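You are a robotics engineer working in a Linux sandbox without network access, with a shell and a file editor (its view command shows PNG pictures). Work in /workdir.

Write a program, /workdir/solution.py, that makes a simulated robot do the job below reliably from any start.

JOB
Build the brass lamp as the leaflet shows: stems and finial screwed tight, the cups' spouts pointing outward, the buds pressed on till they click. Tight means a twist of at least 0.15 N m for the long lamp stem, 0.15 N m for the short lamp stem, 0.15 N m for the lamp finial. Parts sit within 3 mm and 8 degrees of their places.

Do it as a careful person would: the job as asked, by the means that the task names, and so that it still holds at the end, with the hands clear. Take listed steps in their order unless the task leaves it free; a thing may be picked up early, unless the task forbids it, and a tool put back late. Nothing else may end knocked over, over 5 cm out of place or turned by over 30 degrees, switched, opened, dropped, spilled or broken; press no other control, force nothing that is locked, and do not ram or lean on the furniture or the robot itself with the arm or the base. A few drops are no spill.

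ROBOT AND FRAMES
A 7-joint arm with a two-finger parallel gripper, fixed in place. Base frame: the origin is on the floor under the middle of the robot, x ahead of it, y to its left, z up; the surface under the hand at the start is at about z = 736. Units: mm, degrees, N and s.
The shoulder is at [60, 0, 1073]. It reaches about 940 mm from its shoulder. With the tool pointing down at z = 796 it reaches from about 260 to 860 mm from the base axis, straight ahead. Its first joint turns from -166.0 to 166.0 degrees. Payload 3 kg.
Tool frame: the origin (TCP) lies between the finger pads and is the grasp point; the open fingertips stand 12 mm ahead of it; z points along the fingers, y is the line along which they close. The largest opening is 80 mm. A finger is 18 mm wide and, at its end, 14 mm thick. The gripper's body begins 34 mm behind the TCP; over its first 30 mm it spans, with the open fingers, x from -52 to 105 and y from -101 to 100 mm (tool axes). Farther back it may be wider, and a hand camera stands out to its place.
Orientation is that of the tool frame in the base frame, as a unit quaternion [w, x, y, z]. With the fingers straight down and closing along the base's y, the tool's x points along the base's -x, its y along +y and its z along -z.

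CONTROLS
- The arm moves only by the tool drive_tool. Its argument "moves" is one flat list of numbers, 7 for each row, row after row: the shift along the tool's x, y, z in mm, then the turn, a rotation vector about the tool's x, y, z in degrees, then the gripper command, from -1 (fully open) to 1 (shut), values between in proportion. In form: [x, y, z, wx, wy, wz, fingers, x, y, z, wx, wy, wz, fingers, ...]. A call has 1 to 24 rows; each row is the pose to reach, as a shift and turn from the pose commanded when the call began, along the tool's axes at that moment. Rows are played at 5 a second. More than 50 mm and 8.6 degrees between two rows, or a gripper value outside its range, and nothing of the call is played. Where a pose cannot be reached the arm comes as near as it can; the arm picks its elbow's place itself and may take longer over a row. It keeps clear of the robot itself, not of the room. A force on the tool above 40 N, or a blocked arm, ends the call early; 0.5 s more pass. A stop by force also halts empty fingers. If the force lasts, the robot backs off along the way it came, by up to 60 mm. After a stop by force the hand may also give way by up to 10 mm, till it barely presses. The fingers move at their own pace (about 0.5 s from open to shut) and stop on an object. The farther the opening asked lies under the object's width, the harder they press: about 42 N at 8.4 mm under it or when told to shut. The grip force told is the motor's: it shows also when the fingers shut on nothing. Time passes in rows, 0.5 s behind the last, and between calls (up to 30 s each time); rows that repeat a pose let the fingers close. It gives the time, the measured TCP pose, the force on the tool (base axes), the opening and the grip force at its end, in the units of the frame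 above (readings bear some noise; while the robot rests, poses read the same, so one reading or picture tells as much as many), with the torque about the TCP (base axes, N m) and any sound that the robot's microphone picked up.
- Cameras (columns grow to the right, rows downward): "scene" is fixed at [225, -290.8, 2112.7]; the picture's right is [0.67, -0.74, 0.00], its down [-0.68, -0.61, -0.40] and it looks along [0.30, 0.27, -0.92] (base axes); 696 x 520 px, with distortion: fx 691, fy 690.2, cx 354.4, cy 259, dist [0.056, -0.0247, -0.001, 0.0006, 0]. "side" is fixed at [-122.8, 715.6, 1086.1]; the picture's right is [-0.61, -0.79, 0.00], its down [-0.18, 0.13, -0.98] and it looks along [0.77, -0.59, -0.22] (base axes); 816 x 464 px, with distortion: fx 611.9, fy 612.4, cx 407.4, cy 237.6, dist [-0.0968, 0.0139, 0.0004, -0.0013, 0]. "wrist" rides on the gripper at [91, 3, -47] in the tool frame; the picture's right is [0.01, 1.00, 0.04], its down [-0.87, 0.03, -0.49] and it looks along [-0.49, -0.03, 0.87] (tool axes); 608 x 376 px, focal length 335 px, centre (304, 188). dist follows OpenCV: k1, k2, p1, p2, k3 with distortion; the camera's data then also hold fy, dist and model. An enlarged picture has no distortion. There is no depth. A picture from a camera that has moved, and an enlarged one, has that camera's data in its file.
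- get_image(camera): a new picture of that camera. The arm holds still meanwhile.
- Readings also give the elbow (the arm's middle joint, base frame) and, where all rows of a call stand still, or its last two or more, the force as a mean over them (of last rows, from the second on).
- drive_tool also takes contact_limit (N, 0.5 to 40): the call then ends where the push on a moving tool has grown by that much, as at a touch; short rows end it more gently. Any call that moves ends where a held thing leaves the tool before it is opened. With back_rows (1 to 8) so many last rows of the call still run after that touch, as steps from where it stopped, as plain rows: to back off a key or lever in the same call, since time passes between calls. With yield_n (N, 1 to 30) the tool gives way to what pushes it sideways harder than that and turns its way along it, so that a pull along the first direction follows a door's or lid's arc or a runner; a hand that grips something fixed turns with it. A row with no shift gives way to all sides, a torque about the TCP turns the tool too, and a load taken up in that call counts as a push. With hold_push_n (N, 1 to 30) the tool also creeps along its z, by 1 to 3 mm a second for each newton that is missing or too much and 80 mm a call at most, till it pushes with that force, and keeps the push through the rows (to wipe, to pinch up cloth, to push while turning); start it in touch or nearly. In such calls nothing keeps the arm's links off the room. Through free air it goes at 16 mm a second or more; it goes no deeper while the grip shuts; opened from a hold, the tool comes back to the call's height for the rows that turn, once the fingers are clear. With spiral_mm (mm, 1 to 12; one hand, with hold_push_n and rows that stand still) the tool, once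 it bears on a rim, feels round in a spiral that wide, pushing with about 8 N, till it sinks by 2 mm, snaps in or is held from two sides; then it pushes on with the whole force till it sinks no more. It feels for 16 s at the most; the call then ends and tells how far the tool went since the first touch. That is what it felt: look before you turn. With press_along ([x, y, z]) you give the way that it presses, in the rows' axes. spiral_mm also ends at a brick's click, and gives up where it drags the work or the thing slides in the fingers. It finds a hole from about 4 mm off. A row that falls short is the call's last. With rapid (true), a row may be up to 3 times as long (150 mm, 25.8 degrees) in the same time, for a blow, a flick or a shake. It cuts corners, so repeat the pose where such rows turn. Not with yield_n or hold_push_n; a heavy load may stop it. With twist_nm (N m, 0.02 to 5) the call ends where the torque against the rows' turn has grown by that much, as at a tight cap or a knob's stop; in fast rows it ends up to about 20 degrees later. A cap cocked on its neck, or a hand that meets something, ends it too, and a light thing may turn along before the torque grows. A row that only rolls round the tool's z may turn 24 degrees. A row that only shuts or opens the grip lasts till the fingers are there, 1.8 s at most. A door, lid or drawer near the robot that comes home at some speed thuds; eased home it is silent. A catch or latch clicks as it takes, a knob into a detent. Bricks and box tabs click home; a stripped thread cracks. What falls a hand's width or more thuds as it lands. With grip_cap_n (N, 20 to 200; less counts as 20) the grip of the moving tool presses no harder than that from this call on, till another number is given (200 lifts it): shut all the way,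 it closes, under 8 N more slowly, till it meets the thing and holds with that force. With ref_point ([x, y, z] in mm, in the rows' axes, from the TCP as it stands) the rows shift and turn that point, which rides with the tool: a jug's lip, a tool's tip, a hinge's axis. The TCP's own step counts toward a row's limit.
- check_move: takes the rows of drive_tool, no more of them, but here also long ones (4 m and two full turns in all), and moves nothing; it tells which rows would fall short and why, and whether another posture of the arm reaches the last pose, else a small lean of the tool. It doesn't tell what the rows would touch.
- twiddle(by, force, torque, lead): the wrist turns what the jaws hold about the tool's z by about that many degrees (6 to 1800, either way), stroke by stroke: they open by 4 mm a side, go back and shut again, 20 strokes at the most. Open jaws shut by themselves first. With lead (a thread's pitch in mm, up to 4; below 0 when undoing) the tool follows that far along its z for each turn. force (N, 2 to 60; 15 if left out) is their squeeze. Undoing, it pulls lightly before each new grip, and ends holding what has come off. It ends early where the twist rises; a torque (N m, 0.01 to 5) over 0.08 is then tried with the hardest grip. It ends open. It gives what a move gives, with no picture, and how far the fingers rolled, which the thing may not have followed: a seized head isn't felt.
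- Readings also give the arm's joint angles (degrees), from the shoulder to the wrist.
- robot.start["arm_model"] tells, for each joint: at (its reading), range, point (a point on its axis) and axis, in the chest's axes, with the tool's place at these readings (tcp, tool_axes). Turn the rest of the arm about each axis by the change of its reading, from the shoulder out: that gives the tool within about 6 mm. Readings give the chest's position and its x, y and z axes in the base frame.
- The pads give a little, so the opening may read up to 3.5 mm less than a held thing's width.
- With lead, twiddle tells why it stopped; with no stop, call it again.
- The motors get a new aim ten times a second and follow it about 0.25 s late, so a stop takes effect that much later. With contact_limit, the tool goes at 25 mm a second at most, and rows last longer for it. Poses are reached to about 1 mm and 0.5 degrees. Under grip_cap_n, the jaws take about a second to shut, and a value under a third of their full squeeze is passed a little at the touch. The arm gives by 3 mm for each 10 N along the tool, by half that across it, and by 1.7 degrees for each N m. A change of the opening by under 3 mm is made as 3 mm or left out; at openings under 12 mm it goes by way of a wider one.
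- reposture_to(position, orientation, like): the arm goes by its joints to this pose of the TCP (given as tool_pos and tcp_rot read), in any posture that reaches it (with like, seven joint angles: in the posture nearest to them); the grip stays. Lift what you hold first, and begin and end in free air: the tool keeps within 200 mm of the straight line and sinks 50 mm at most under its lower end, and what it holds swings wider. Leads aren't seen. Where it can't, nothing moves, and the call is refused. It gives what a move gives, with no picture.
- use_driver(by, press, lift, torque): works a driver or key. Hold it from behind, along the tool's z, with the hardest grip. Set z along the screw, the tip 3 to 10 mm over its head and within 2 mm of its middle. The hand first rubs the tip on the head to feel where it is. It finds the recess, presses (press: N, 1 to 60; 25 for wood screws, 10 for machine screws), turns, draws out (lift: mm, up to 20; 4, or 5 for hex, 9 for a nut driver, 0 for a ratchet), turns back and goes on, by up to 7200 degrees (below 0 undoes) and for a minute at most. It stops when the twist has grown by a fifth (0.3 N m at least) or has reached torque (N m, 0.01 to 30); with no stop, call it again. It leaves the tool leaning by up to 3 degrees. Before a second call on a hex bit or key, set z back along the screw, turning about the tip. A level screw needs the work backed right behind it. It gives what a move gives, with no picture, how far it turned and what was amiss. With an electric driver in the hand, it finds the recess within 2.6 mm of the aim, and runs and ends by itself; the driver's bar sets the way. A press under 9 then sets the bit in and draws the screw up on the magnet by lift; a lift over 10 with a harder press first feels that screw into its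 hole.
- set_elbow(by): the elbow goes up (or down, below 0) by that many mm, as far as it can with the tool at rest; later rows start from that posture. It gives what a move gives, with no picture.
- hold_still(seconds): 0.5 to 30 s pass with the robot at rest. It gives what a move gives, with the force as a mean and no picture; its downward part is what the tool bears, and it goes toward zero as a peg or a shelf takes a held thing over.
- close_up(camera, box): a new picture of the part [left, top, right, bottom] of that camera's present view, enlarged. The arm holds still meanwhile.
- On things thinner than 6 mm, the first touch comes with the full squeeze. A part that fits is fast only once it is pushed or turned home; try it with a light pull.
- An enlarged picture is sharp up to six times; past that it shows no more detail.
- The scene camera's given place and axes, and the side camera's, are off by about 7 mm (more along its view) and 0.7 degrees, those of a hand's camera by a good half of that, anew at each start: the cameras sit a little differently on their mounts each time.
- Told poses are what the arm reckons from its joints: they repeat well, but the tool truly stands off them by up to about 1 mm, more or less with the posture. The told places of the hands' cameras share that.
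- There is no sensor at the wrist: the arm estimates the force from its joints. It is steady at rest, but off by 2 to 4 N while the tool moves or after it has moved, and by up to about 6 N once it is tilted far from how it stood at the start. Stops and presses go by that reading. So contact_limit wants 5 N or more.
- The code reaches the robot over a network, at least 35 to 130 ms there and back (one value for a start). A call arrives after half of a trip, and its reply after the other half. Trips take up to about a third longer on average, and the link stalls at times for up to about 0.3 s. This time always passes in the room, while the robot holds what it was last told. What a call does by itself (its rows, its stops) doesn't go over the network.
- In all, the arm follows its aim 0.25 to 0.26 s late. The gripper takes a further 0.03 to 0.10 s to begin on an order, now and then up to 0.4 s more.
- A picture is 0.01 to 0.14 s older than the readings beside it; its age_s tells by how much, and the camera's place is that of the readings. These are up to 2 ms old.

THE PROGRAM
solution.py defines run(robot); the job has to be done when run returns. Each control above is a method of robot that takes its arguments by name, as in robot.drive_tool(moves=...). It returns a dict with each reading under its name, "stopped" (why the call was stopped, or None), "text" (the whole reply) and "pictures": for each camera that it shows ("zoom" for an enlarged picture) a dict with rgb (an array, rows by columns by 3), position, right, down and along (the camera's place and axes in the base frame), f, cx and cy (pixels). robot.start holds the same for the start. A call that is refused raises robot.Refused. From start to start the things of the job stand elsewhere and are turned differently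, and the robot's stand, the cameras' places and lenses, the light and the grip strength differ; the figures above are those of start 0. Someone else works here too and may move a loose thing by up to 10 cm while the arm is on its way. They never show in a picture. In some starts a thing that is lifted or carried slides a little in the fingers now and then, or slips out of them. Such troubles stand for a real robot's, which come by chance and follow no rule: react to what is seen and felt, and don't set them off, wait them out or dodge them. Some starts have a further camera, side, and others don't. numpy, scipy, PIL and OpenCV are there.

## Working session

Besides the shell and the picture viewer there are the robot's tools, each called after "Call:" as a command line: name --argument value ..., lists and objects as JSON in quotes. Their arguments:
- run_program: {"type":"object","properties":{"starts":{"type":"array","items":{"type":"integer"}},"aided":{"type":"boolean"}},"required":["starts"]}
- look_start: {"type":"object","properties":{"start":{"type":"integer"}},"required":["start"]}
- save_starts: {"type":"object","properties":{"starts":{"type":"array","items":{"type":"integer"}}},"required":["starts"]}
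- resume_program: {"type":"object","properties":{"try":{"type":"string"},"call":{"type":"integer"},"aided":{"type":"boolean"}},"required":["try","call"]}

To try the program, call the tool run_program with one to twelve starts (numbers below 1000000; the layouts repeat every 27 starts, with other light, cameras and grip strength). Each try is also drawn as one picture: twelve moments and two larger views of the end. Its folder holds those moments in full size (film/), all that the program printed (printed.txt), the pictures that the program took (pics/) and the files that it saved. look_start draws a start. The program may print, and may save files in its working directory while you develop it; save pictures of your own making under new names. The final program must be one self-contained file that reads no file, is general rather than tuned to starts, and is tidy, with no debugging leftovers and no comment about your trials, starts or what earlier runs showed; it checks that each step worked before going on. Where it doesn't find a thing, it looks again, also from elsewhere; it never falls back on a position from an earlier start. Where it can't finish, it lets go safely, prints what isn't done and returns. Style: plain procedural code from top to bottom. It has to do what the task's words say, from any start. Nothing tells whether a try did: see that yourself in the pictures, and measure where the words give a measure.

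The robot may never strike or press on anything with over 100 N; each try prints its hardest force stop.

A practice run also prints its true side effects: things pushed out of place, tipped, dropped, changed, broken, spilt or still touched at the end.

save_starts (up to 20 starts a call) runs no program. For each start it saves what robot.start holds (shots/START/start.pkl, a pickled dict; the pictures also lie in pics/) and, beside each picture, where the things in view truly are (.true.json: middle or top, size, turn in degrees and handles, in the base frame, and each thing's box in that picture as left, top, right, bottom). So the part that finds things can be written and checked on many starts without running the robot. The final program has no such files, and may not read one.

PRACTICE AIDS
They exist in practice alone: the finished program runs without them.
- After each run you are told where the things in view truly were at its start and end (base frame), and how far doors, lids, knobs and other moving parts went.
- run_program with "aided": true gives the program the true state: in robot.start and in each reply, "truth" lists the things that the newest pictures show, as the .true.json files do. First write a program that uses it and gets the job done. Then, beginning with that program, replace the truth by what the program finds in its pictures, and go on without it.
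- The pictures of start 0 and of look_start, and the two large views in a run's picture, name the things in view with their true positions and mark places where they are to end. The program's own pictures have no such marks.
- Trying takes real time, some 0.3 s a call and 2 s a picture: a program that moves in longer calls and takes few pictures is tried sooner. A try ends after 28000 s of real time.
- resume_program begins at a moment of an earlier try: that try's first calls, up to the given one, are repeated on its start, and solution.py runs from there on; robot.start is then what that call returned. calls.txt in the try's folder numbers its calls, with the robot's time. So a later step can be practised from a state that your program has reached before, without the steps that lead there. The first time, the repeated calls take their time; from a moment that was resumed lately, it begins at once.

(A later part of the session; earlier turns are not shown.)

```bash
cd /workdir && cat src/a_head.py src/b_*.py
```

```text
"""Builds the brass lamp of the leaflet with one arm and its hand camera.

Lengths are in mm. A pose is a position and a rotation matrix in the base frame.
A part's own frame has its origin in the middle of its underside and z along its axis.
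"""
from contextlib import suppress
from functools import cache
from itertools import compress, product

import cv2
import numpy as np
from scipy.ndimage import distance_transform_edt
from scipy.sparse.csgraph import connected_components
from scipy.spatial.transform import Rotation

UP = np.array([0.0, 0.0, 1.0])
MAT_HEIGHT = 8
PIN_CIRCLE = 72.0

STEPS = ["dish", "long stem", "branch", "short stem"] + 5 * ["cup"] + 5 * ["bud"] + ["bowl", "finial"]
THREADED = ("long stem", "short stem", "finial")
FLAT = ("dish", "branch", "bowl")
# Heights over the table: of each part's seat, and of the tip of the stud or pin that it goes on.
SEATS = {"dish": (40, 66), "long stem": (55, 66), "branch": (115, 146), "short stem": (135, 146),
         "cup": (125.8, 145.3), "bud": (136.8, 145.3), "bowl": (180, 207), "finial": (196, 207)}
# The turn after which a part looks the same again; the others are round.
PERIODS = {"branch": 72, "bowl": 72, "cup": 360}
# The tilts at which a part may rest, beside standing upright.
LYING = {"long stem": (90,), "short stem": (90,), "finial": (90,), "bud": (90, 122), "cup": (90, 180)}
# How many attempts may pass without a part being mounted; a mishap counts as three.
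PATIENCE = 36

# What is known of the robot and the table at present.
S = {}


# ---------------------------------------------------------------- geometry

def unit(v):
    return v / np.linalg.norm(v, axis=-1, keepdims=True)


def turn(axes, degrees):
    return Rotation.from_euler(axes, degrees, degrees=True).as_matrix()


def heading(v):
    return np.degrees(np.arctan2(v[..., 1], v[..., 0]))


def toward(degrees):
    return turn("z", degrees)[:, 0]


def wrap(degrees, period=360.0):
    return (degrees + period / 2) % period - period / 2


def apart(a, b):
    """The distance between points, as seen from above."""
    return np.linalg.norm((a - b)[..., :2], axis=-1)


def thinned(points, spacing):
    """Those of the points that keep a distance from all that were kept before them."""
    kept = []
    for point in points:
        if not kept or apart(np.array(kept), point).min() > spacing:
            kept.append(point)
    return kept


def angle_between(A, B):
    return np.degrees(Rotation.from_matrix(np.swapaxes(A, -1, -2) @ B).magnitude())


def tilt_of(R):
    return np.degrees(np.arccos(np.clip(R[2, 2], -1, 1)))


def tipping(R, tilt):
    """The least turn that brings a frame's z to a tilt."""
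    return Rotation.from_rotvec((tilt - tilt_of(R)) * toward(heading(R[:, 2]) + 90), degrees=True).as_matrix()


def hand_down(yaw, lean=0.0):
    """Fingers down and the camera side toward yaw; a positive lean raises the camera side."""
    return turn("ZXY", [yaw, 180, lean])


def between(start, end, share):
    spin = Rotation.from_matrix(start[1].T @ end[1]).as_rotvec()
    return start[0] + share * (end[0] - start[0]), start[1] @ Rotation.from_rotvec(share * spin).as_matrix()


def placed(points, p, R):
    """Points of a frame as they lie with that frame at one pose, or at each of many."""
    return points @ np.swapaxes(R, -1, -2) + p[..., None, :]


def box(xs, ys, zs):
    return np.array([[x, y, z] for z in zs for y in ys for x in xs], float)


def disc(radius):
    return cv2.getStructuringElement(cv2.MORPH_ELLIPSE, (2 * radius + 1, 2 * radius + 1))


def ring(radius, z, count=40, x=0.0):
    a = np.arange(count) * 2 * np.pi / count
    return np.column_stack([x + radius * np.cos(a), radius * np.sin(a), np.full(count, float(z))])


def lathe(*runs, count=40, x=0.0):
    """Convex pieces of a turned shape, each from a run of (radius, height) pairs."""
    return [np.vstack([ring(r, z, count, x) for r, z in run]) for run in runs]


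def five_fold(pieces):
    return [piece @ turn("z", 72 * k).T for k in range(5) for piece in pieces]


def make_shapes():
    """The outer shape of each kind of part, as convex pieces."""
    socket = lathe([(13.9, 0), (13.9, 2.8), (10.9, 6)], [(10.9, 6), (10.9, 14.2), (8, 16.7)])
    a = np.radians(np.arange(-36, 37, 4))
    r = 37.8 + 2.9 * np.cos(5 * a) + 0.9 * np.cos(10 * a) - 0.2 * np.cos(15 * a)
    lip = np.vstack([np.column_stack([r * np.cos(a), r * np.sin(a), np.full(len(a), 8.7)]), ring(11, 0, 10)])
    spout = np.array([[x, side * y, z] for x, y in ((17, 8.1), (30.8, 1.1)) for side in (1, -1) for z in (11.2, 14)])
    arm = lathe([(6.6, 0), (6.6, 9.4)], [(11.4, 9.4), (11.4, 10.8)], [(2.9, 10.8), (2.9, 28.8), (1.6, 30.3)],
                count=24, x=PIN_CIRCLE)
    bends = [ring(2.9, x, 8)[:, ::-1] + z * UP for x, z in ((11, 3.6), (28.7, 3.6), (41.2, 9.8), (53, 3.6), (66, 3.6))]
    arm += [np.vstack(pair) for pair in zip(bends, bends[1:])]
    return {
        "foot": lathe([(66.8, 2.5), (67.4, 5.7), (61, 7)], [(61, 7), (59, 13.5), (48, 18.5), (23, 26)],
                      [(23, 26), (16, 33)], [(16, 33.5), (18.5, 36.5), (8, 40)], [(3.7, 40), (3.7, 65), (2.7, 66)],
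                      count=72),
        "dish": lathe([(11, 0), (44.45, 6)], [(11, 0), (11, 15)], count=64),
        "long stem": socket + lathe([(8.5, 17), (14.8, 22.3), (14.8, 35.8), (8, 47)], [(8, 47), (8, 51)],
                                    [(8, 51), (12.85, 55), (12.85, 60.2)], [(3.75, 60), (3.75, 90.1), (2.75, 91.1)]),
        "branch": lathe([(12.1, 0.3), (12.1, 20)]) + five_fold(arm),
        "short stem": socket + lathe([(7.8, 16.8), (11.8, 22.3), (11.8, 32.2), (7.8, 36.8)],
                                     [(7.8, 36.8), (11.95, 41.7), (11.95, 45.2)], [(3.8, 45), (3.8, 71), (2.8, 72)]),
        "cup": lathe([(12, 0), (19.93, 6.8), (19.93, 14.4)]) + [spout],
        "bud": lathe([(6.75, 0), (7.4, 12.8), (2, 21.1)]),
        "bowl": five_fold([lip]) + lathe([(11, 0), (11, 16)]),
        "finial": socket + lathe([(7.9, 16.1), (13.3, 22.1), (13.3, 30.7), (5, 39.2)],
                                 [(5, 39.2), (6.9, 43.1), (0.8, 55.4)]),
    }


SHAPES = make_shapes()


def moved(part, p, R):
    """A part that is given in a frame, as it lies with that frame at a pose."""
    return dict(part, p=p + R @ part["p"], R=R @ part["R"])


def on_lamp(place):
    return moved(place, S["lamp"]["p"], S["lamp"]["R"])


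def in_hand():
    return moved(S["held"], S["p"], S["R"])


def pieces_of(part):
    return [placed(piece, part["p"], part["R"]) for piece in SHAPES[part["kind"]]]


def points_of(part):
    return np.vstack(pieces_of(part))


def middle_of(part):
    return part["p"] + part["R"][:, 2] * np.vstack(SHAPES[part["kind"]])[:, 2].max() / 2


# ---------------------------------------------------------------- the arm's model

def learn_arm(start):
    model = start["arm_model"]
    arm = {key: np.array(model[key], float) for key in ("at", "range", "point", "axis", "tcp")}
    arm["axis"] = unit(arm["axis"])
    arm["tool"] = Rotation.from_matrix(np.array(model["tool_axes"]).T).as_matrix()
    arm["chest"] = np.array(start["chest position"], float)
    S["arm"] = arm
    S["shoulder"] = arm["chest"] + arm["point"][0]


def bearing(p):
    return heading(p[..., :2] - S["shoulder"][:2])


def reach_of(p):
    return apart(p, S["shoulder"])


def table_point(azimuth, reach):
    return np.append(S["shoulder"][:2], S["table"]) + reach * toward(azimuth)


def forward(q):
    """Tool poses, joint places and joint axes for rows of joint angles."""
    arm = S["arm"]
    R = np.tile(np.eye(3), (len(q), 1, 1))
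    t = np.tile(arm["chest"], (len(q), 1))
    places, axes = [], []
    for j in range(7):
        places.append(R @ arm["point"][j] + t)
        axes.append(R @ arm["axis"][j])
        R = R @ Rotation.from_rotvec(np.outer(q[:, j] - arm["at"][j], arm["axis"][j]), degrees=True).as_matrix()
        t = places[-1] - R @ arm["point"][j]
    return R @ arm["tcp"] + t, R @ arm["tool"], np.stack(places, 1), np.stack(axes, 1)


def inverse(P, R, near=None):
    """Elbow-up joint angles for tool poses, and whether each is reached with the joints off their stops."""
    P, R = np.reshape(P, (-1, 3)), np.reshape(R, (-1, 3, 3))
    low = np.maximum(S["arm"]["range"][:, 0] + [8, 8, 8, 27, 8, 8, 16], [-360, -360, -25, -360, -100, -360, -360])
    high = np.minimum(S["arm"]["range"][:, 1] - [8, 8, 8, 10, 8, 8, 16], [360, 360, 25, 360, 100, 360, 360])
    q = np.tile([0.0, 30, 0, 100, 0, 45, 0], (len(P), 1))
    q[:, 0] = heading(P - 207 * R[:, :, 2] - S["shoulder"])
    yaw = np.degrees(np.arctan2(R[:, 1, 0] + R[:, 0, 1], R[:, 0, 0] - R[:, 1, 1]))
    middle = (low[6] + high[6]) / 2
    q[:, 6] = middle + wrap(q[:, 0] - yaw + 180 - middle)
    if near is not None:
        q[:] = near
    for _ in range(40):
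        q = np.clip(q, low, high)
        p, r, places, axes = forward(q)
        error = np.hstack([(P - p) / 300, Rotation.from_matrix(R @ r.transpose(0, 2, 1)).as_rotvec()])
        if np.abs(error).max() < 2e-4:
            break
        Jt = np.concatenate([np.cross(axes, p[:, None] - places) / 300, axes], 2)
        step = (Jt @ np.linalg.solve(Jt.transpose(0, 2, 1) @ Jt + 2e-3 * np.eye(6), error[..., None]))[..., 0]
        q = q + np.degrees(step) / np.maximum(1, np.abs(step).max(1, keepdims=True) / 0.3)
    return np.clip(q, low, high), np.linalg.norm(error, axis=1) < 2e-3


def finger_blocks(opening, shut_to=None):
    """The fingers in the tool frame, with the room they sweep as they shut to a width."""
    h = opening / 2
    inner = h if shut_to is None else shut_to / 2
    one = [box((-9, 9), (inner, h + 14), (12, -7)),
           np.vstack([box((-9, 9), (inner + 7, h + 14), (-5,)), box((-11, 11), (inner + 12, h + 26), (-20,))]),
           box((-11, 11), (inner + 12, h + 26), (-20, -34))]
    return one + [block * [1, -1, 1] for block in one]


def skin(blocks, spacing):
    """Points all over the faces of some eight-cornered blocks."""
    points = []
    for block in blocks:
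        corners = block.reshape(2, 2, 2, 3)
        shares = [np.linspace(0, 1, int(np.linalg.norm(np.diff(corners, axis=k), axis=-1).max() / spacing) + 2)
                  for k in range(3)]
        grid = np.einsum("ai,bj,ck,abcd->ijkd", *[np.array([1 - s, s]) for s in shares], corners)
        outside = np.ones(grid.shape[:3], bool)
        outside[1:-1, 1:-1, 1:-1] = False
        points.append(grid[outside])
    return np.vstack(points)


# The gripper's body, its plug, the camera and the camera's bracket, in the tool frame.
HAND = skin([np.vstack([box((-22, 22), (-102, 102), (-34,)), box((-32, 32), (-102, 102), (-98,))]),
             box((-53, -29), (-22, 22), (-45, -81)),
             np.array([[x, y, z] for y in (-14, 17) for x, z in ((75, -64), (98, -47), (89, -82), (112, -67))], float),
             np.vstack([box((30,), (-10, 13), (-90, -105)), box((80,), (-10, 13), (-66, -80))])], 10)


def wrist_points(q):
    """Points on the underside of the wrist and the forearm, for rows of joint angles."""
    p, R, places, axes = forward(q)
    centres = [p - back * R[:, :, 2] for back in (145, 200, 245)]
    centres += [places[:, 5] - back * axes[:, 4] + aside * axes[:, 5]
                for back, aside in ((0, 0), (0, 80), (90, 20), (90, 70), (180, 0), (180, 45), (270, 0))]
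    ball = np.vstack([ring(52, 0, 12), ring(44, -30, 12), ring(24, -52, 7), [[0, 0, -57]]])
    return (np.stack(centres, 1)[:, :, None] + ball).reshape(len(q), -1, 3)


# ---------------------------------------------------------------- the map of heights over the table

CELL = 1.5
GRID = 1400
WALL = 255
CROWN = 112
PEG_TOP = 19


def cells(points):
    return (points[..., :2] - S["shoulder"][:2]) / CELL + GRID / 2


def at_cells(grid, points):
    index = np.clip(cells(points) + 0.5, 0, GRID - 1).astype(np.int32)
    return grid[index[..., 1], index[..., 0]]


def cell_places(mask):
    flat = (np.argwhere(mask)[:, ::-1] - GRID / 2) * CELL + S["shoulder"][:2]
    return np.column_stack([flat, np.full(len(flat), S["table"])])


def blank():
    return np.zeros((GRID, GRID), np.uint8)


def distance_to(mask):
    return CELL * cv2.distanceTransform((mask == 0).astype(np.uint8), cv2.DIST_L2, 5)


def stamped(pieces):
    """A map that holds, under each convex piece, the height of its top."""
    heights = blank()
    for piece in sorted(pieces, key=lambda piece: piece[:, 2].max()):
        top = int(np.clip(np.ceil(piece[:, 2].max() - S["table"]), 1, WALL))
        cv2.fillConvexPoly(heights, cv2.convexHull(np.round(cells(piece)).astype(np.int32)), top)
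    return heights


def draw_map(without=None, finished=False):
    """Maps what the hand has to keep off. The lamp's crown has a layer of its own, as there is room beneath it."""
    pieces = [piece for part in S["parts"] if part is not without for piece in pieces_of(part)]
    crown = []
    if S["lamp"]:
        lamp = pieces_of(S["lamp"])
        if finished:
            lamp += [S["lamp"]["p"] + piece for piece in lathe([(45, 55)], [(15, 0), (15, 207)], [(104, 158)])]
        for piece in lamp:
            (crown if piece[:, 2].min() > S["table"] + CROWN else pieces).append(piece)
    pegs = np.minimum(cv2.dilate(S["pegs"], disc(1)), S["floor"]) * PEG_TOP
    S["map"] = {0: (np.maximum.reduce([S["floor"], pegs, S["leaflets"], stamped(pieces)]), stamped(crown))}


def headroom(points, gap, beneath=False):
    """How far each set of points stays above everything that lies within `gap` beside them."""
    if gap not in S["map"]:
        S["map"][gap] = [cv2.dilate(layer, disc(round(gap / CELL))) for layer in S["map"][0]]
    low, crown = S["map"][gap]
    z = points[..., 2] - S["table"]
    top = np.maximum(at_cells(low, points), at_cells(crown, points) * ((z > CROWN - gap) | (not beneath)))
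    return np.where(top == WALL, -1, z - top).min(-1)


def set_bounds(mats):
    """Maps how far each place lies beyond where hand and wrist may go. Walls may stand just past the mats and parts."""
    table = np.vstack([mats, S["shoulder"] + ring(150, 0)])
    things = np.vstack([table] + [part["p"] for part in S["parts"]])
    S["beyond"] = np.maximum(distance_to(stamped([things])) - 130, distance_to(stamped([table])) - 175)


def strays(points):
    return at_cells(S["beyond"], points).max(-1)


def hand_fits(P, R, fingers, gap=1.5, beneath=False):
    """Whether fingers and hand have room at tool poses."""
    body = placed(HAND, P, R)
    return ((headroom(placed(fingers, P, R), gap, beneath) > 0.8) & (headroom(body, 2 * gap + 4.5, beneath) > 4.5)
            & (strays(body) < 0))


def arm_fits(P, R):
    """Joint angles for tool poses, and whether the arm gets there with its wrist clear."""
    q, reached = inverse(P, R)
    wrist = wrist_points(q)
    return q, reached & (headroom(wrist, 21) > 10) & (strays(wrist) < 0)


# ---------------------------------------------------------------- moving

def note(reply):
    """Keeps the readings of a reply."""
    w, x, y, z = reply["tcp_rot"]
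    S["p"] = np.array(reply["tool_pos"], float)
    S["R"] = Rotation.from_quat([x, y, z, w]).as_matrix()
    S["aim"] = (S["p"], S["R"])
    S["q"] = np.array(reply["joint angles"], float)
    S["opening"] = reply["opening"]
    S["heard"] += str(reply.get("heard") or "")
    return reply


def play(poses, rest=0, **options):
    """Drives through the poses and stands still for `rest` more rows.

    Rows count from the commanded pose, which isn't told: S["aim"] follows it, corrected by the readings.
    """
    poses = list(poses) + [poses[-1]] * rest
    fingers = np.clip(1 - S["jaws"] / 40, -1, 1)
    for first in range(0, len(poses), 24):
        p0, R0 = S["aim"]
        rows = []
        for p, R in poses[first:first + 24]:
            rows += [*(R0.T @ (p - p0)), *Rotation.from_matrix(R0.T @ R).as_rotvec(degrees=True), fingers]
        reply = note(S["robot"].drive_tool(moves=[float(v) for v in rows], **options))
        if S["held"] and S["opening"] < 8:
            raise RuntimeError(f"the {S['held']['kind']} left the fingers")
        if reply["stopped"] and not options:
            raise RuntimeError(f"a move was cut short: {reply['stopped']}")
        if reply["stopped"] or "hold_push_n" in options:
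            break
        miss = max(np.linalg.norm(S["p"] - p), 2 * angle_between(S["R"], R))
        if miss > 10:
            raise RuntimeError("the arm fell short of a pose")
        if miss < 4:
            S["aim"] = between((p, R), (S["p"], S["R"]), 0.35 if np.linalg.norm(p - p0) > 2 else 0)
    return reply


def rows_between(start, end, step=40.0):
    count = int(max(np.linalg.norm(end[0] - start[0]) / step, angle_between(start[1], end[1]) / 7.5)) + 1
    return [between(start, end, (k + 1) / count) for k in range(count)]


def line(p, R=None, step=40.0, rest=0, **options):
    """Moves the tool straight to a pose, by at most `step` a row."""
    return play(rows_between(S["aim"], (p, S["aim"][1] if R is None else R), step), rest, **options)


def feel_to(p, R=None, step=5.0):
    """Moves straight and slowly, and tells whether a touch ended the move."""
    return bool(line(p, R, step, contact_limit=7)["stopped"])


def set_jaws(opening):
    S["jaws"] = opening
    play([S["aim"]], rest=1)


def route(p, R, z, straight):
    """Rows that go up to a height, across and down to a pose; None if that way isn't free.

    The hand turns as the joints would turn it, and goes across on their arc or else straight.
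    """
    p0, R0 = S["aim"]
    first = inverse(np.append(p0[:2], max(p0[2], z)), R0, S["q"])[0]
    last = inverse(np.append(p[:2], max(p[2], z)), R)[0]
    q = np.linspace(first[0], last[0], 800)
    P, Q, places = forward(q)[:3]
    shortcut = straight * (np.linspace(places[0, 5], places[-1, 5], len(q)) - places[:, 5])
    P += shortcut
    steps = np.maximum(np.linalg.norm(np.diff(P, axis=0), axis=1) / 45, angle_between(Q[:-1], Q[1:]) / 7.5)
    rows = np.append(0, np.cumsum(steps))
    stops = np.searchsorted(rows, np.linspace(0, rows[-1], 2 * int(rows[-1]) + 3))
    body = [HAND, skin(finger_blocks(max(S["jaws"], S["opening"])), 10)]
    if S["held"]:
        body.append(points_of(S["held"])[::3])
    body, wrist = placed(np.vstack(body), P[stops], Q[stops]), wrist_points(q[stops]) + shortcut[stops, None]
    astray = np.maximum(strays(body), strays(wrist))
    if headroom(body, 21).min() < 18 or headroom(wrist, 21).min() < 20 or astray.max() > max(astray[0], 0) + 12:
        return None
    across = [(P[i], Q[i]) for i in stops[::2]]
    return rows_between((p0, R0), across[0]) + across + across[-1:] + rows_between(across[-1], (p, R))


def rest_pose():
    """A pose high over the table's front, clear of everything."""
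    middle = S["bearings"].mean()
    return table_point(middle, 350) + 340 * UP, hand_down(middle + 180)


def unwind():
    """Brings the arm back into its usual posture if it has swung over or run onto a joint's stop."""
    if abs(S["q"][2]) > 70 or abs(S["q"][4]) > 140 or np.abs(S["arm"]["range"].T - S["q"]).min() < 1.5:
        #D log("NOTE unwind", S["q"].round())
        with suppress(RuntimeError):
            line(np.append(S["p"][:2], S["table"] + 340))
        p, R = rest_pose()
        note(S["robot"].reposture_to(position=p.tolist(), orientation=np.roll(Rotation.from_matrix(R).as_quat(), 1).tolist(),
                                     like=inverse(p, R)[0][0].tolist()))


def travel(p, R):
    """Goes to a pose by the lowest free way, and keeps the elbow up."""
    unwind()
    for straight, height in product((False, True), (0, 80, 130, 190, 250, 300, 340)):
        poses = route(p, R, S["table"] + height, straight)
        if poses:
            break
    else:
        raise RuntimeError("the hand finds no free way")
    play(poses)
    if abs(np.prod(np.sin(np.radians(S["q"][1:3])))) > 0.14:
        note(S["robot"].set_elbow(by=300))
        line(p, R)
```

```bash
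cd /workdir && cat src/e_plan.py
```

```text
# ---------------------------------------------------------------- planning

# On an upright part: the height of the fingertips, and the part's width between the pads.
UPRIGHT_GRIPS = {"dish": (7, 22), "long stem": (50, 25.7), "branch": (10, 24.2), "short stem": (29.5, 23.9),
                 "cup": (3, 39.9), "bud": (5.5, 14.8), "bowl": (8.5, 22), "finial": (15, 26.6)}
# On a lying part: places along its axis, the best first, each with the width there.
LYING_GRIPS = {"long stem": ((29, 29.6), (57.6, 25.7)), "short stem": ((27, 23.6), (43, 23.9)),
               "finial": ((26.4, 26.6),), "bud": ((11.5, 14.8),)}
# How crooked a part may be let go of and still rock upright.
CROOKED = {"long stem": 13, "short stem": 16, "finial": 18, "bud": 21, "cup": 100, "dish": 30, "branch": 30, "bowl": 30}
BACK = 110
STANCES = np.array([hand_down(0, lean) for lean in range(-37, 55)])


def grip_pose(origin, frame, yaw, lean):
    """The tool pose with the pads over a frame's origin and the fingertips' lowest edge level with it."""
    a = np.radians(lean)
    anchor = np.array([-9 * np.sin(2 * a), 0, 12])
    R = frame @ hand_down(yaw, lean)
    return origin + frame[:, 2] * (9 - abs(anchor[0])) * abs(np.sin(a)) - R @ anchor, R


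def upright_grasps(part):
    """Grasps from above. `regrasps` tells how often the part has to be set down before it can be mounted."""
    kind, grasps = part["kind"], []
    height, width = UPRIGHT_GRIPS[kind]
    frame = part["R"] if kind == "cup" else part["R"] @ turn("z", -heading(part["R"][:, 0]))
    for yaw, lean, higher in product(range(0, 360, 12), (0, 20, -20, 30, -30, 44), (0, 3, 6.5)):
        if (higher and kind in ("dish", "bowl")) or (kind == "branch" and not 0 <= lean <= 30):
            continue
        if kind == "cup" and abs(wrap(yaw, 180)) > 36:
            continue
        p, R = grip_pose(part["p"] + (height + higher) * frame[:, 2], frame, yaw, lean)
        ready = 0 <= lean <= 30 * (kind in FLAT) and tilt_of(frame) < 6 and (higher < 6 or kind == "cup")
        if ready and kind == "cup":
            ready = len(S["built"]) < STEPS.index("cup") or bool(mountings(moved(part, -R.T @ p, R.T)))
        if kind != "bud" or higher < 6:
            grasps.append({"p": p, "R": R, "width": width, "regrasps": int(not ready),
                           "cost": abs(lean) / 2 + 6 * higher + (kind == "cup") * abs(wrap(yaw, 180)) / 2})
    return grasps


def standing_lean(held):
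    """The hand's lean at which a held part's axis points up."""
    return np.degrees(np.arctan2(held["R"][0, 2], -held["R"][2, 2]))


def standing_stances(held):
    """The hand's turns that best stand a held part on the bare table, each with how crooked that leaves it."""
    ups = STANCES[:, 2]
    crooked = np.degrees(np.arccos(np.clip(ups @ held["R"][:, 2], -1, 1)))
    lowest = np.minimum((HAND @ ups.T).min(0) - 6.5, (np.vstack(finger_blocks(20)) @ ups.T).min(0) - 1.2)
    allowed = (crooked < CROOKED[held["kind"]]) & (lowest > (points_of(held) @ ups.T).min(0))
    return [(STANCES[k], crooked[k]) for k in np.argsort(crooked) if allowed[k]][:3:2]


def lying_stances(held):
    """The hand's turns that lay a held part down: level, or else as it was taken."""
    R = held["taken"][1]
    return [tipping(R @ held["R"], 90) @ R, R] if 6 < abs(tilt_of(R @ held["R"]) - 90) < 50 else [R]


def turning_grasps(cup):
    """Grasps across a cup that leans, stands on edge or lies upside down, for a turn of the hand to right it."""
    centre, grasps = cup["p"] + 10.6 * cup["R"][:, 2], []
    for yaw, lean, depth in product(range(0, 360, 12), (0, 20, -20, 32, -32, -28, 43, 48), (11, 8, 5, 2.5)):
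        p, R = grip_pose(centre - depth * UP, np.eye(3), yaw, lean)
        spoutward, _, askew = np.abs(R[:, 1] @ cup["R"])
        if spoutward < 0.7 and askew < min(0.5, depth / 20):
            stands = standing_stances(moved(cup, -R.T @ p, R.T))
            grasps.append({"p": p, "R": R, "width": 41, "regrasps": 1 if stands else 2,
                           "cost": (2 * stands[0][1] if stands else 200) + 100 * askew + 100 / depth})
    return grasps


@cache
def slanting_pinch(kind, yaw):
    """Where pads that are turned by `yaw` from square meet a lying part most nearly face to face.

    Gives that point with x along the part, the room that the part needs there, and how far off the pads' middles it bears.
    """
    side = np.vstack([np.linspace(piece[:-40:40], piece[40::40], 12).reshape(-1, 3) for piece in SHAPES[kind]])
    edge = np.vstack([side, side * [-1, 1, 1]])[:, [2, 0, 1]] @ turn("z", yaw)
    balance = LYING_GRIPS[kind][0][0] * np.cos(np.radians(yaw))
    pinches = []
    for shift in range(-12, 13):
        x, y = np.abs(edge[:, 0] - balance - shift), edge[:, 1]
        touching = [np.argmax(np.where(x < 11, sign * y - 0.15 * x, -np.inf)) for sign in (1, -1)]
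        middle = y[touching].mean()
        pinches.append((x[touching].max() + abs(shift) / 5, shift, middle, 2 * np.abs(y[x < 18] - middle).max()))
    flaw, shift, middle, width = min(pinches)
    return turn("z", yaw) @ [balance + shift, middle, 0], np.ceil(width), flaw


def lying_grasps(part):
    """Grasps of a lying part. With the fingers leaning toward its base, one turn of the hand stands it up."""
    kind, axis, grasps = part["kind"], part["R"][:, 2], []
    level = turn("ZY", [heading(axis) + 180, 90 - tilt_of(part["R"])])
    stances = [(0, lean) for lean in (48, 43, 30, 15, 0, -15, -28)]
    stances += [(180, lean) for lean in (-32, -28, -15, 0, 15, 30, 44)]
    for rank, (along, width) in enumerate(LYING_GRIPS[kind]):
        depths = (5.5, 4, 2.5) if kind == "bud" else (9, 6, 3.5, 2)
        for (yaw, lean), roll, depth in product(stances, (0, 10, -10, 18, -18), depths):
            frame = level @ turn("x", roll)
            p, R = grip_pose(part["p"] + along * axis - depth * frame[:, 2], frame, yaw, lean)
            stands = standing_stances(moved(part, -R.T @ p, R.T)) if depth > 3 else []
            grasps.append({"p": p, "R": R, "width": width, "regrasps": 1 if stands else 2,
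                           "cost": (stands[0][1] if stands else abs(lean) / 2) + abs(roll) + 100 / depth + 40 * rank})
    for yaw, lean, roll in product(range(10, 360, 10), (0, 20, -20, 32, 44), (0, 12, -12)):
        point, width, flaw = slanting_pinch(kind, yaw)
        if width < 66 and flaw < 8:
            frame = turn("ZX", [heading(axis) + yaw, roll])
            p, R = grip_pose(part["p"] - level @ point - 5.5 * frame[:, 2], frame, 0, lean)
            grasps.append({"p": p, "R": R, "width": width, "regrasps": 2,
                           "cost": 50 + abs(lean) / 2 + 2 * abs(roll) + abs(wrap(yaw, 180)) / 4 + 5 * flaw})
    return grasps


def grasps_of(part):
    tilt = tilt_of(part["R"])
    if part["kind"] == "cup" and tilt > 6:
        return turning_grasps(part) + upright_grasps(part)
    return lying_grasps(part) if tilt > 50 and part["kind"] in LYING_GRIPS else upright_grasps(part)


def way_out(p, R):
    """Where the tool waits before it takes a part at a pose, and where it carries it to first."""
    return p + 15 * UP - BACK * R[..., 2]


def rated(options):
    """Those of the tool poses where hand and arm have room, the cheapest first, each with its jaws' opening."""
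    fitting = []
    for width in {option["width"] for option in options}:
        left = [option for option in options if option["width"] == width]
        for spare, gap, cost in ((12, 6, 0), (12, 3, 10), (7, 3, 20), (7, 1.5, 45)):
            if left:
                P, R = (np.array([option[key] for option in left]) for key in ("p", "R"))
                fits = hand_fits(P, R, skin(finger_blocks(width + spare, width), 4), gap, beneath=True)
                fitting += [dict(option, jaws=width + spare, cost=option["cost"] + cost)
                            for option in compress(left, fits)]
                left = list(compress(left, ~fits))
    if not fitting:
        return []
    P, R = (np.array([option[key] for option in fitting]) for key in ("p", "R"))
    q, fits = arm_fits(P, R)
    fits &= arm_fits(way_out(P, R), R)[1]
    for share in (0.2, 0.4, 0.6, 0.8, 1):
        fits &= hand_fits(P + share * (way_out(P, R) - P), R, skin(finger_blocks(30), 10), 3, beneath=share < 1)
    costs = np.maximum(np.abs(q[:, 6] + 45) - 100, 0) / 3 + np.abs(q[:, 4]) / 8 + np.maximum(20 - q[:, 5], 0)
    costs += angle_between(R, S["R"]) / 15
    for failed in S["failed"]:
        costs += 70 * ((np.linalg.norm(P - failed["p"], axis=1) < 15) & (angle_between(R, failed["R"]) < 30))
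    fitting = [dict(option, cost=option["cost"] + cost) for option, cost in zip(fitting, costs)]
    return sorted(compress(fitting, fits), key=lambda option: option["cost"])


def best_grasp(part, most_regrasps=2, like=None):
    """The best grasp that the present map allows, or None. One that is turned like a former plan is preferred."""
    grasps = grasps_of(part)
    for grasp in grasps:
        grasp["cost"] += 100 * grasp["regrasps"] - 40 * bool(like and angle_between(like["R"], grasp["R"]) < 8)
    found = []
    for regrasps in range(most_regrasps + 1):
        if not found or found[0]["cost"] > 100 * regrasps:
            found += rated([grasp for grasp in grasps if grasp["regrasps"] == regrasps])[:1]
    return min(found, key=lambda grasp: grasp["cost"], default=None)


def plan_grasp(part, finished=False, like=None):
    draw_map(part, finished)
    return best_grasp(part, like=like)


def free_spots(radius):
    """Level places on or near the mats with room for a part of this radius, the best first."""
    spots = np.array([table_point(azimuth, reach) for reach in range(370, 720, 15)
                      for azimuth in bearing(S["lamp"]["p"]) + np.arange(-70, 70, 1.5)])
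    room = at_cells(distance_to(S["map"][0][0] > S["floor"]), spots) - radius
    level = at_cells(distance_to(cv2.morphologyEx(S["floor"], cv2.MORPH_GRADIENT, disc(1))), spots)
    off_lamp, off_mats = apart(spots, S["lamp"]["p"]), at_cells(S["off mats"], spots)
    costs = (np.abs(reach_of(spots) - 520) / 5 + apart(spots, S["p"]) / 20
             - np.minimum(room, 100) - np.minimum(level, 50) - np.minimum(off_lamp, 240) / 2)
    allowed = (room > 20) & (level > min(radius + 8, 50)) & (off_lamp > 200) & (off_mats < np.where(off_lamp < 330, 130, 50))
    for failed in S["failed"]:
        costs += 100 * (apart(spots, failed["p"]) < 80) * ("spot" in failed)
    spots[:, 2] += at_cells(S["floor"], spots)
    return thinned(spots[allowed][np.argsort(costs[allowed])], 50)[:14]


def plan_set_down():
    """A tool pose that leaves the held part, upright if possible, where it can be taken again to better effect.

    With no room anywhere, the part goes back to where it was.
    """
    held = S["held"]
    draw_map(finished=True)
    stances = [(R, 0, 0, 4 * min(crooked, 20 + crooked / 10)) for R, crooked in standing_stances(held)]
    stances += [(R, drop, 1, 300 + 20 * drop + 200 * rank)
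                for rank, R in enumerate(lying_stances(held)) for drop in (0, 3, 8)]
    options = []
    for stance, drop, regrasps, cost in stances:
        part = moved(held, np.zeros(3), stance)
        base = np.append((middle_of(part) if regrasps else part["p"])[:2], points_of(part)[:, 2].min() - drop)
        for rank, spot in enumerate(free_spots(apart(points_of(part), base).max())):
            for spin in turn("z", np.arange(0, 360, 20)[:, None]):
                options.append({"p": spot - spin @ base, "R": spin @ stance, "width": S["opening"] + 2, "spot": spot,
                                "regrasps": regrasps, "cost": cost + 3 * rank})
    p, R = held["taken"]
    part = moved(held, p, R)
    best = {"p": p, "R": R, "spot": np.append(middle_of(part)[:2], points_of(part)[:, 2].min()),
            "jaws": S["opening"] + 9, "cost": np.inf}
    for option in rated(options)[:60]:
        if best["cost"] > option["cost"] + 100 * option["regrasps"] + 75:
            grasp = best_grasp(as_left(option), option["regrasps"])
            option["cost"] += grasp["cost"] if grasp else 1000
            best = min(best, option, key=lambda option: option["cost"])
    return best


def as_left(option):
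    """The held part as it will rest once it is set down."""
    part = moved(S["held"], option["p"], option["R"])
    tilt = tilt_of(part["R"])
    if tilt < CROOKED[part["kind"]] + 5 or part["kind"] in FLAT:
        return dict(part, p=np.append(part["p"][:2], option["spot"][2]), R=tipping(part["R"], 0) @ part["R"])
    middle = middle_of(part)
    part["R"] = tipping(part["R"], min(LYING[part["kind"]], key=lambda rest: abs(rest - tilt))) @ part["R"]
    part["p"] += middle - middle_of(part)
    part["p"][2] += option["spot"][2] - points_of(part)[:, 2].min()
    return part


def free_places(kind):
    """Where a part of this kind may still go, in the lamp's frame.

    The bowl's corners lie between the arms, once the finial has dragged it along by a degree or two.
    """
    seat = SEATS[kind][0] * UP
    if kind not in ("cup", "bud"):
        return [{"kind": kind, "p": seat, "R": turn("z", 38 * (kind == "bowl"))}]
    places = [{"kind": kind, "p": seat + PIN_CIRCLE * toward(72 * k), "R": turn("z", 72 * k)} for k in range(5)]
    return [place for place in places if not any(np.allclose(place["p"], part["p"]) for part in S["built"])]


def mount_pose(place, held):
    """The tool pose that has a held part at its place on the lamp."""
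    target = on_lamp(place)
    R = hand_down(0, standing_lean(held) if held["kind"] in FLAT else 0)
    R = turn("z", heading(target["R"][:, 0]) - heading(R @ held["R"][:, 0])) @ R
    return target["p"] - R @ held["p"], R


def mountings(held):
    """The places, each turned as it may be, to which the arm can bring a held part, the easiest first.

    At the branch's arms the camera has to be on the outside, away from the stem.
    """
    kind, options = held["kind"], []
    for place, spin in product(free_places(kind), range(0, 360, PERIODS.get(kind, 12))):
        spun = dict(place, R=turn("z", spin) @ place["R"])
        p, R = mount_pose(spun, held)
        inward = abs(wrap(heading(R[:, 0]) - heading(on_lamp(place)["R"][:, 0]))) * (kind in ("cup", "bud"))
        if inward < 42:
            options.append((spun, p, R, inward))
    if not options:
        return []
    places, P, R, inward = zip(*options)
    q, reached = arm_fits(P, R)
    return [places[k] for k in np.argsort(np.abs(q[:, 6]) / 4 + inward) if reached[k]]


def choose_part():
    """The part to take next, and its grasp.

    While the lamp is still low, the parts that it would shut in come first.
    If no part of the kind that is due can be taken, one of its neighbours has to make room.
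    """
    kind = STEPS[len(S["built"])]
    if kind == "long stem":
        for part in sorted(S["parts"], key=lambda part: apart(middle_of(part), S["lamp"]["p"])):
            if part["kind"] != kind and "taken" not in part and apart(middle_of(part), S["lamp"]["p"]) < 260:
                now, later = plan_grasp(part), plan_grasp(part, finished=True)
                if now and (not later or later["cost"] > now["cost"] + 60):
                    return part, now
    due = [part for part in S["parts"] if part["kind"] == kind]
    if not due:
        raise RuntimeError(f"no {kind} is to be found")
    plans = [(part, grasp) for part in due if (grasp := plan_grasp(part))]
    if plans:
        return min(plans, key=lambda plan: plan[1]["cost"])
    for part in sorted(S["parts"], key=lambda part: apart(points_of(part), middle_of(due[0])).min()):
        if apart(points_of(part), middle_of(due[0])).min() < 100 and (grasp := plan_grasp(part)):
            return part, grasp
    raise RuntimeError(f"the hand can't get at the {kind}")
```

```bash
cd /workdir && cat src/f_build.py
```

```text
# ---------------------------------------------------------------- handling parts

def look_round(p, R, centre):
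    """Takes stock round a place from two poses behind a tool pose, and ends at the nearer one."""
    draw_map()
    views = []
    for aside in ((0, 60, 0), (0, -60, 0), (50, 0, -30), (0, 0, -50)):
        far = way_out(p, R) + R @ aside
        if arm_fits(far, R)[1][0] and hand_fits(far, R, skin(finger_blocks(80), 10), 6):
            travel(far, R)
            views.append(look())
            line(way_out(p, R), R)
            break
    else:
        travel(way_out(p, R), R)
    views.append(look())
    line(p - 60 * R[:, 2], R, step=25)
    views.append(look())
    known = len(S["parts"])
    puzzles = take_stock(views, centre, 75)
    S["stale"] |= len(S["parts"]) < known
    if any(apart(place, centre) < 60 for place in puzzles):
        raise RuntimeError("something has come to lie in the hand's way")


def close_in(part, grasp):
    """Measures a part from where the hand is to take it, until the views and the grasp planned from them agree."""
    for attempt in range(3):
        S["jaws"], S["goal"] = max(grasp["jaws"], 60), grasp
        former, middle = grasp, middle_of(part)
        look_round(grasp["p"], grasp["R"], middle)
        if all(other is not part for other in S["parts"]):
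            raise RuntimeError(f"the {part['kind']} isn't where it was")
        grasp, shift = plan_grasp(part, like=former), middle_of(part) - middle
        #D log("PICK", part["kind"], part["p"], f"tilt {tilt_of(part['R']):.0f} score {part['score']:.2f}", grasp and {k: v for k, v in grasp.items() if k != "R"}, grasp and 180 - tilt_of(grasp["R"]))
        if grasp and angle_between(former["R"], grasp["R"]) < 15:
            return grasp
        if (attempt or not grasp) and np.linalg.norm(shift) < 2.5:
            #D log("NOTE carried over", shift.round(1))
            return dict(former, p=former["p"] + shift)
        if not grasp:
            break
    raise RuntimeError(f"no grasp suits the {part['kind']}")


def pick_up(part, grasp):
    """Takes a part and lifts it."""
    p, R = grasp["p"], grasp["R"]
    S["jaws"], S["goal"] = grasp["jaws"], grasp
    line(p - 50 * R[:, 2], R, rest=1)
    if feel_to(p, R) and np.linalg.norm(S["p"] - p) > 2:
        raise RuntimeError(f"the fingers met something on their way to the {part['kind']}")
    held = moved(part, -S["R"].T @ S["p"], S["R"].T)
    set_jaws(0)
    if S["opening"] < 8:
        raise RuntimeError(f"the fingers missed the {part['kind']}")
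    held["p"][1] = (part["p"] - p) @ R[:, 1]
    S["held"] = dict(held, taken=(p, R))
    forget(part)
    play([(p + rise * UP, R) for rise in (3, 8)] + rows_between((p + 15 * UP, R), (way_out(p, R), R), 25))
    S["goal"] = None


def swung(view):
    """The held part, swung between the pads to where it covers the most brass in a view."""
    evidence = np.sign(view["level"]) * (1 - view["hidden"])
    parts = [moved(S["held"], S["p"], S["R"] @ turn("y", angle)) for angle in range(-90, 91, 5)]
    return max(parts, key=lambda part: (evidence * silhouette(view, SHAPES[part["kind"]], part["p"], part["R"])).sum())


def check_hold():
    """Measures how the part sits in the fingers, and tells whether that is still much as it was taken.

    It is taken to have turned or swung only where that suits the picture far better than a mere slide.
    """
    before = in_hand()
    view = dict(look(points_of(before), 20), held=[])
    hide([view], everything_but(None))
    axes, now, best = np.kron(np.eye(2), S["R"]), before, 0.4
    for start, turning in ((before, [1e4, 1e4, 1e4]), (before, [30, 0.3, 0.05]), (swung(view), [30, 0.3, 0.05])):
        hold = axes @ np.diag([0.1, 1e-4, 1e-4] + turning) @ axes.T
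        p, R = fit(SHAPES[before["kind"]], start["p"], start["R"], [view], hold, (8, 6, 4, 3, 2, 1.5, 1))
        score = agreement(dict(before, p=p, R=R), [view])
        #D log("HOLD", before["kind"], S["R"].T @ (middle_of(dict(before, p=p, R=R)) - middle_of(before)), S["R"].T @ Rotation.from_matrix(R @ before["R"].T).as_rotvec(degrees=True), f"{agreement(before, [view]):.2f} -> {score:.2f}", "taken" * int(score > best + 0.12))
        if score > best + 0.12:
            now, best = dict(before, p=p, R=R), score
    S["held"] = moved(now, -S["R"].T @ S["p"], S["R"].T)
    return np.linalg.norm(now["p"] - before["p"]) < 6 and tilt_of(before["R"].T @ now["R"]) < 4


def spot_is_free(spot):
    view = look()
    hide([view], everything_but(None))
    return all(apart(patch["place"], spot) > 35 + patch["size"] / 2 for patch in patches(view))


def set_down():
    """Sets the held part down on a free spot and sees how it rests."""
    for _ in range(3):
        S["goal"] = option = plan_set_down()
        p, R = option["p"], option["R"]
        draw_map()
        travel(p + 70 * UP, R)
        if check_hold():
            if spot_is_free(option["spot"]):
                break
            S["failed"].append(option)
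    part = as_left(option)
    #D log("SET DOWN", part["kind"], {k: v for k, v in option.items() if k != "R"}, "lean", 180 - tilt_of(R), "tilt", tilt_of(R @ S["held"]["R"]))
    if not feel_to(p + 12 * UP, R):
        feel_to(p - 30 * UP, R, step=2)
    #D log("   touch", S["p"] - p)
    if abs(S["p"][2] - p[2]) > 12 and not S["upset"]:
        raise RuntimeError(f"the {part['kind']} didn't come down on the table")
    S["goal"] = None
    let_go(option["jaws"])
    S["parts"].append(part)
    line(S["aim"][0] + 15 * UP, step=8)
    line(way_out(p, R), R, step=25)
    look_round(p, R, middle_of(part))


def let_go(opening):
    S["held"] = None
    set_jaws(opening)


# ---------------------------------------------------------------- building

def check_lamp(views, spins=(0,)):
    """Measures where the lamp stands and how it is turned."""
    hide(views, S["parts"])
    lamp = best_spin(S["lamp"], views, spins)
    p, R = fit(SHAPES["lamp"], np.append(lamp["p"][:2], S["table"]), lamp["R"], views, RESTING, (8, 6, 4, 3, 2, 1.5, 1.5))
    lamp = dict(lamp, p=p, R=R if len(S["built"]) > STEPS.index("branch") else S["lamp"]["R"])
    #D log("LAMP", p, p - S["lamp"]["p"], f"turn {wrap(heading(lamp['R'][:, 0]) - heading(S['lamp']['R'][:, 0])):.1f} score {agreement(lamp, views):.2f}")
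    if agreement(lamp, views) < 0.5:
        raise RuntimeError("the lamp doesn't stand as it did")
    S["lamp"] = lamp


def look_from_above(distance=230):
    draw_map()
    top = S["lamp"]["p"] + min(points_of(S["lamp"])[:, 2].max() - S["table"], 140) * UP
    views = [view for pitch, around in ((5, -80), (22, 0), (5, 85)) for view in go_and_look(top, pitch, distance, around)]
    if not views:
        raise RuntimeError("the lamp is out of reach")
    return views


def relocate_lamp():
    """Finds the lamp anew, in case it has been moved."""
    draw_map()
    views = [view for around in (-20, 20) for view in go_and_look(S["lamp"]["p"] + 60 * UP, 38, 400, around)]
    if not find_lamp(views) and not find_lamp(overview()):
        raise RuntimeError("the lamp isn't to be seen")
    check_lamp(look_from_above(), range(-8, 9, 4))


def over_seat(place):
    return in_hand()["p"][2] - on_lamp(place)["p"][2]


def slip_on(place):
    """Lowers the held part over its stud or pin, feeling for the hole if it lands on the rim.

    A part that still seems to stand high is on only if it withstands a light pull.
    """
    kind = place["kind"]
    seat, tip = SEATS[kind]
    limit = {"long stem": 7.5, "short stem": 7.5, "finial": 8.8}.get(kind, 3)
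    p, R = mount_pose(place, S["held"])
    if not feel_to(p + (tip - seat + 3) * UP, R, step=4):
        feel_to(p - 5 * UP, R, step=2)
    #D log("SLIP ON", kind, f"{over_seat(place):.1f}", S["R"].T @ (S["p"] - p))
    for width in (3, 5):
        if limit < over_seat(place) < tip - seat + 4:
            play([S["aim"]], rest=4, hold_push_n=9, spiral_mm=width, press_along=(-S["R"][2]).tolist())
            #D log("SPIRAL", kind, f"{over_seat(place):.1f}", S["R"].T @ (S["p"] - p))
    height = over_seat(place)
    if height > limit:
        feel_to(S["p"] + 20 * UP, step=2)
        if over_seat(place) > height + 2 or kind not in (*THREADED, "bud"):
            raise RuntimeError(f"the {kind} didn't go on")


def clicked():
    return "snap" in S["heard"] or "click" in S["heard"]


def press_home(place):
    """Presses a bud, harder each time, till it clicks: first in the grip, then with a fingertip on its point."""
    for force in (13, 18):
        if not clicked():
            play([S["aim"]], rest=6, hold_push_n=force)
    #D log("PRESSED", f"{over_seat(place):.1f}", S["heard"])
    let_go(27)
    if not clicked():
        point = on_lamp(place)["p"] + 33 * UP + 6 * S["R"][:, 1]
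        line(S["aim"][0] + 30 * UP)
        set_jaws(0)
        line(point + 12 * UP)
        feel_to(point - 2 * UP, step=2)
        for force in (20, 25, 30):
            if not clicked():
                play([S["aim"]], rest=6, hold_push_n=force)
    return clicked()


def screw_tight(kind):
    """Turns a threaded part down until the wrist feels it tight. A stop before the thread's end doesn't count."""
    S["held"], rolled = None, 0
    thread = 2000 if kind == "finial" else 1300
    for _ in range(6):
        reply = note(S["robot"].twiddle(by=1800, lead=1.25, torque=0.25))
        S["jaws"] = S["opening"]
        rolled += reply["fingers rolled"]
        #D log("SCREW", rolled, S["p"][2], reply["stopped"])
        if "torque" in (reply["stopped"] or "") and rolled > thread:
            return True
    return False


def record(built):
    S["built"] = built
    SHAPES["lamp"] = SHAPES["foot"] + [piece for place in built for piece in pieces_of(place)]


def mount():
    """Puts the held part on the lamp and makes it fast. Keeps hold of it if it has shifted in the fingers."""
    draw_map()
    places = mountings(S["held"])
    if not places:
        return
    place, kind = places[0], S["held"]["kind"]
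    seat, tip = SEATS[kind]
    p, R = mount_pose(place, S["held"])
    above = p + (tip - seat + 75) * UP
    beside = [above + side * R[:, 1] for side in (120, -120) if kind in ("cup", "bud")]
    travel(min((q for q in beside if arm_fits(q, R)[1][0]), key=lambda q: apart(q, S["p"]), default=above), R)
    if not check_hold():
        return
    line(above, R)
    views = [look()]
    check_lamp(views)
    p, R = mount_pose(place, S["held"])
    line(p + (tip - seat + 50) * UP, R, step=25)
    if feel_to(p + (tip - seat + 12) * UP, R):
        raise RuntimeError(f"the {kind} met something over the lamp")
    check_lamp(views + [look()])
    S["heard"] = ""
    slip_on(place)
    place = dict(place, held=S["held"], fast=True)
    if kind in THREADED:
        place["fast"] = screw_tight(kind)
    elif kind == "bud":
        place["fast"] = press_home(place)
    else:
        let_go(S["opening"] + 14)
    record(S["built"] + [place])
    line(S["aim"][0] + 70 * UP, step=20)


def measure_twists():
    """Measures from above by how much the cups and the bowl are turned amiss."""
    views = look_from_above()
    check_lamp(views, range(-36, 36, 4))
    for place in S["built"]:
        kind, others = place["kind"], [other for other in S["built"] if other is not place]
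        if kind in ("cup", "bowl"):
            hide(views, S["parts"] + [on_lamp(other) for other in others] + [dict(S["lamp"], kind="foot")])
            part = best_spin(on_lamp(place), views, range(0, PERIODS[kind], 6))
            p, R = fit(SHAPES[kind], part["p"], part["R"], views, RESTING, (3, 2, 1.5, 1.5))
            place["twist"] = wrap(heading(R[:, 0]) - heading(on_lamp(place)["R"][:, 0]), PERIODS[kind])
            #D log("   TWIST", kind, p - on_lamp(place)["p"], f"{place['twist']:.1f} score {agreement(dict(part, p=p, R=R), views):.2f} yaw {heading(R[:, 0]):.1f}")
            if kind == "cup" and agreement(dict(part, p=p, R=R), views) < 0.35:
                record(others)
                raise RuntimeError("a cup isn't on its arm")


def turn_back(place):
    """Takes a cup or the bowl where it sits, as it was held before, and turns it back by its twist."""
    p, R = mount_pose(place, place["held"])
    S["jaws"] = UPRIGHT_GRIPS[place["kind"]][1] + 12
    travel(p + 80 * UP, R)
    check_lamp([look()])
    p, R = mount_pose(place, place["held"])
    line(p + 40 * UP, R, step=20)
    if not feel_to(p + UP, R):
        opening = S["jaws"]
        set_jaws(0)
        p, R = mount_pose(dict(place, R=turn("z", -np.clip(place["twist"], -25, 25)) @ place["R"]), place["held"])
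        line(p + UP, R, rest=1)
        set_jaws(opening)
    line(p + 70 * UP, step=20)


def true_up():
    """Checks the lamp, and rights the cups and the bowl for as long as nothing above them is in the hand's way."""
    last = S["built"][-1]["kind"]
    for attempt in range(3):
        measure_twists()
        crooked = [place for place in S["built"] if place["kind"] == {"bud": "cup"}.get(last, last)
                   and abs(place.get("twist", 0)) > 3 + attempt]
        if not crooked or attempt == 2:
            break
        for place in crooked:
            turn_back(place)
    S["checked"] = len(S["built"])


def get_clear():
    """Backs the hand out after a mishap."""
    if not S["held"] or S["opening"] < 8:
        let_go(min(S["opening"] + 6, 80))
    if S["p"][2] < S["table"] + 270:
        feel_to(S["p"] + (70 * UP if S["held"] else 10 * UP - 60 * S["R"][:, 2]))


def begin(robot):
    S.update(robot=robot, heard="", held=None, jaws=80, table=740.0, lamp=None, parts=[], goal=None, failed=[],
             checked=0, stale=True, upset=False, calibrated=False)
    S.update({name: blank() for name in ("floor", "blue", "pegs", "leaflets", "off mats")})
    record([])
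    note(robot.start)
    #D if dev_begin(robot): return
    learn_arm(robot.start)
    learn_camera(robot.start["pictures"]["wrist"])
    glimpse_mats(robot.start["pictures"]["scene"])


def recover():
    """After a mishap: frees the hand, finds the lamp again and sets down what is still held."""
    get_clear()
    if S["calibrated"]:
        relocate_lamp()
    if S["held"]:
        set_down()
    S["upset"], S["stale"] = False, True


def advance():
    """Does the next thing: checks a finished step, or takes a part and mounts it or sets it down ready for that."""
    if S["upset"]:
        recover()
    done = len(S["built"])
    if done != S["checked"] and STEPS[done - 1] not in STEPS[done:]:
        #D checkpoint()
        return true_up()
    if S["stale"]:
        survey()
    #D checkpoint()
    if done <= STEPS.index("branch"):
        S["lamp"]["R"] = turn("z", bearing(S["lamp"]["p"]) + 9)
    part, grasp = choose_part()
    grasp = close_in(part, grasp)
    pick_up(part, grasp)
    if part["kind"] == STEPS[done] and not grasp["regrasps"]:
        mount()
    if S["held"]:
        set_down()


def withdraw():
    """Leaves the hand empty and away from the lamp."""
    if S["upset"]:
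        get_clear()
    draw_map()
    if S["held"]:
        p, R = S["held"]["taken"]
        travel(p + 60 * UP, R)
        feel_to(p - 10 * UP, R, step=3)
        let_go(S["opening"] + 9)
        line(way_out(p, R), R, step=20)
    travel(*rest_pose())


def shortcomings():
    left = [f"a {kind} isn't mounted" for kind in STEPS[len(S["built"]):]]
    left += [f"a {place['kind']} may not be fast" for place in S["built"] if not place["fast"]]
    return left + [f"a {place['kind']} is turned amiss" for place in S["built"] if abs(place.get("twist", 0)) > 8]


def run(robot):
    begin(robot)
    patience = PATIENCE
    while S["checked"] < len(STEPS) and patience > 0:
        done = len(S["built"])
        try:
            advance()
        except (RuntimeError, robot.Refused) as mishap:
            print("Trying again:", mishap)
            #D log("MISHAP", mishap, [f.name for f in traceback.extract_tb(mishap.__traceback__)][2:])
            S["failed"] += [S["goal"]] if S["goal"] else []
            S["upset"], S["goal"] = True, None
        patience = PATIENCE if len(S["built"]) > done else patience - (3 if S["upset"] else 1)
        #D if S["robot"].t > CAP: break
    try:
        withdraw()
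    except (RuntimeError, robot.Refused) as mishap:
        print("The hand stays where it is:", mishap)
    print("Not done: " + "; ".join(shortcomings()) if shortcomings() else "The lamp is built.")
    #D dev_end()
```

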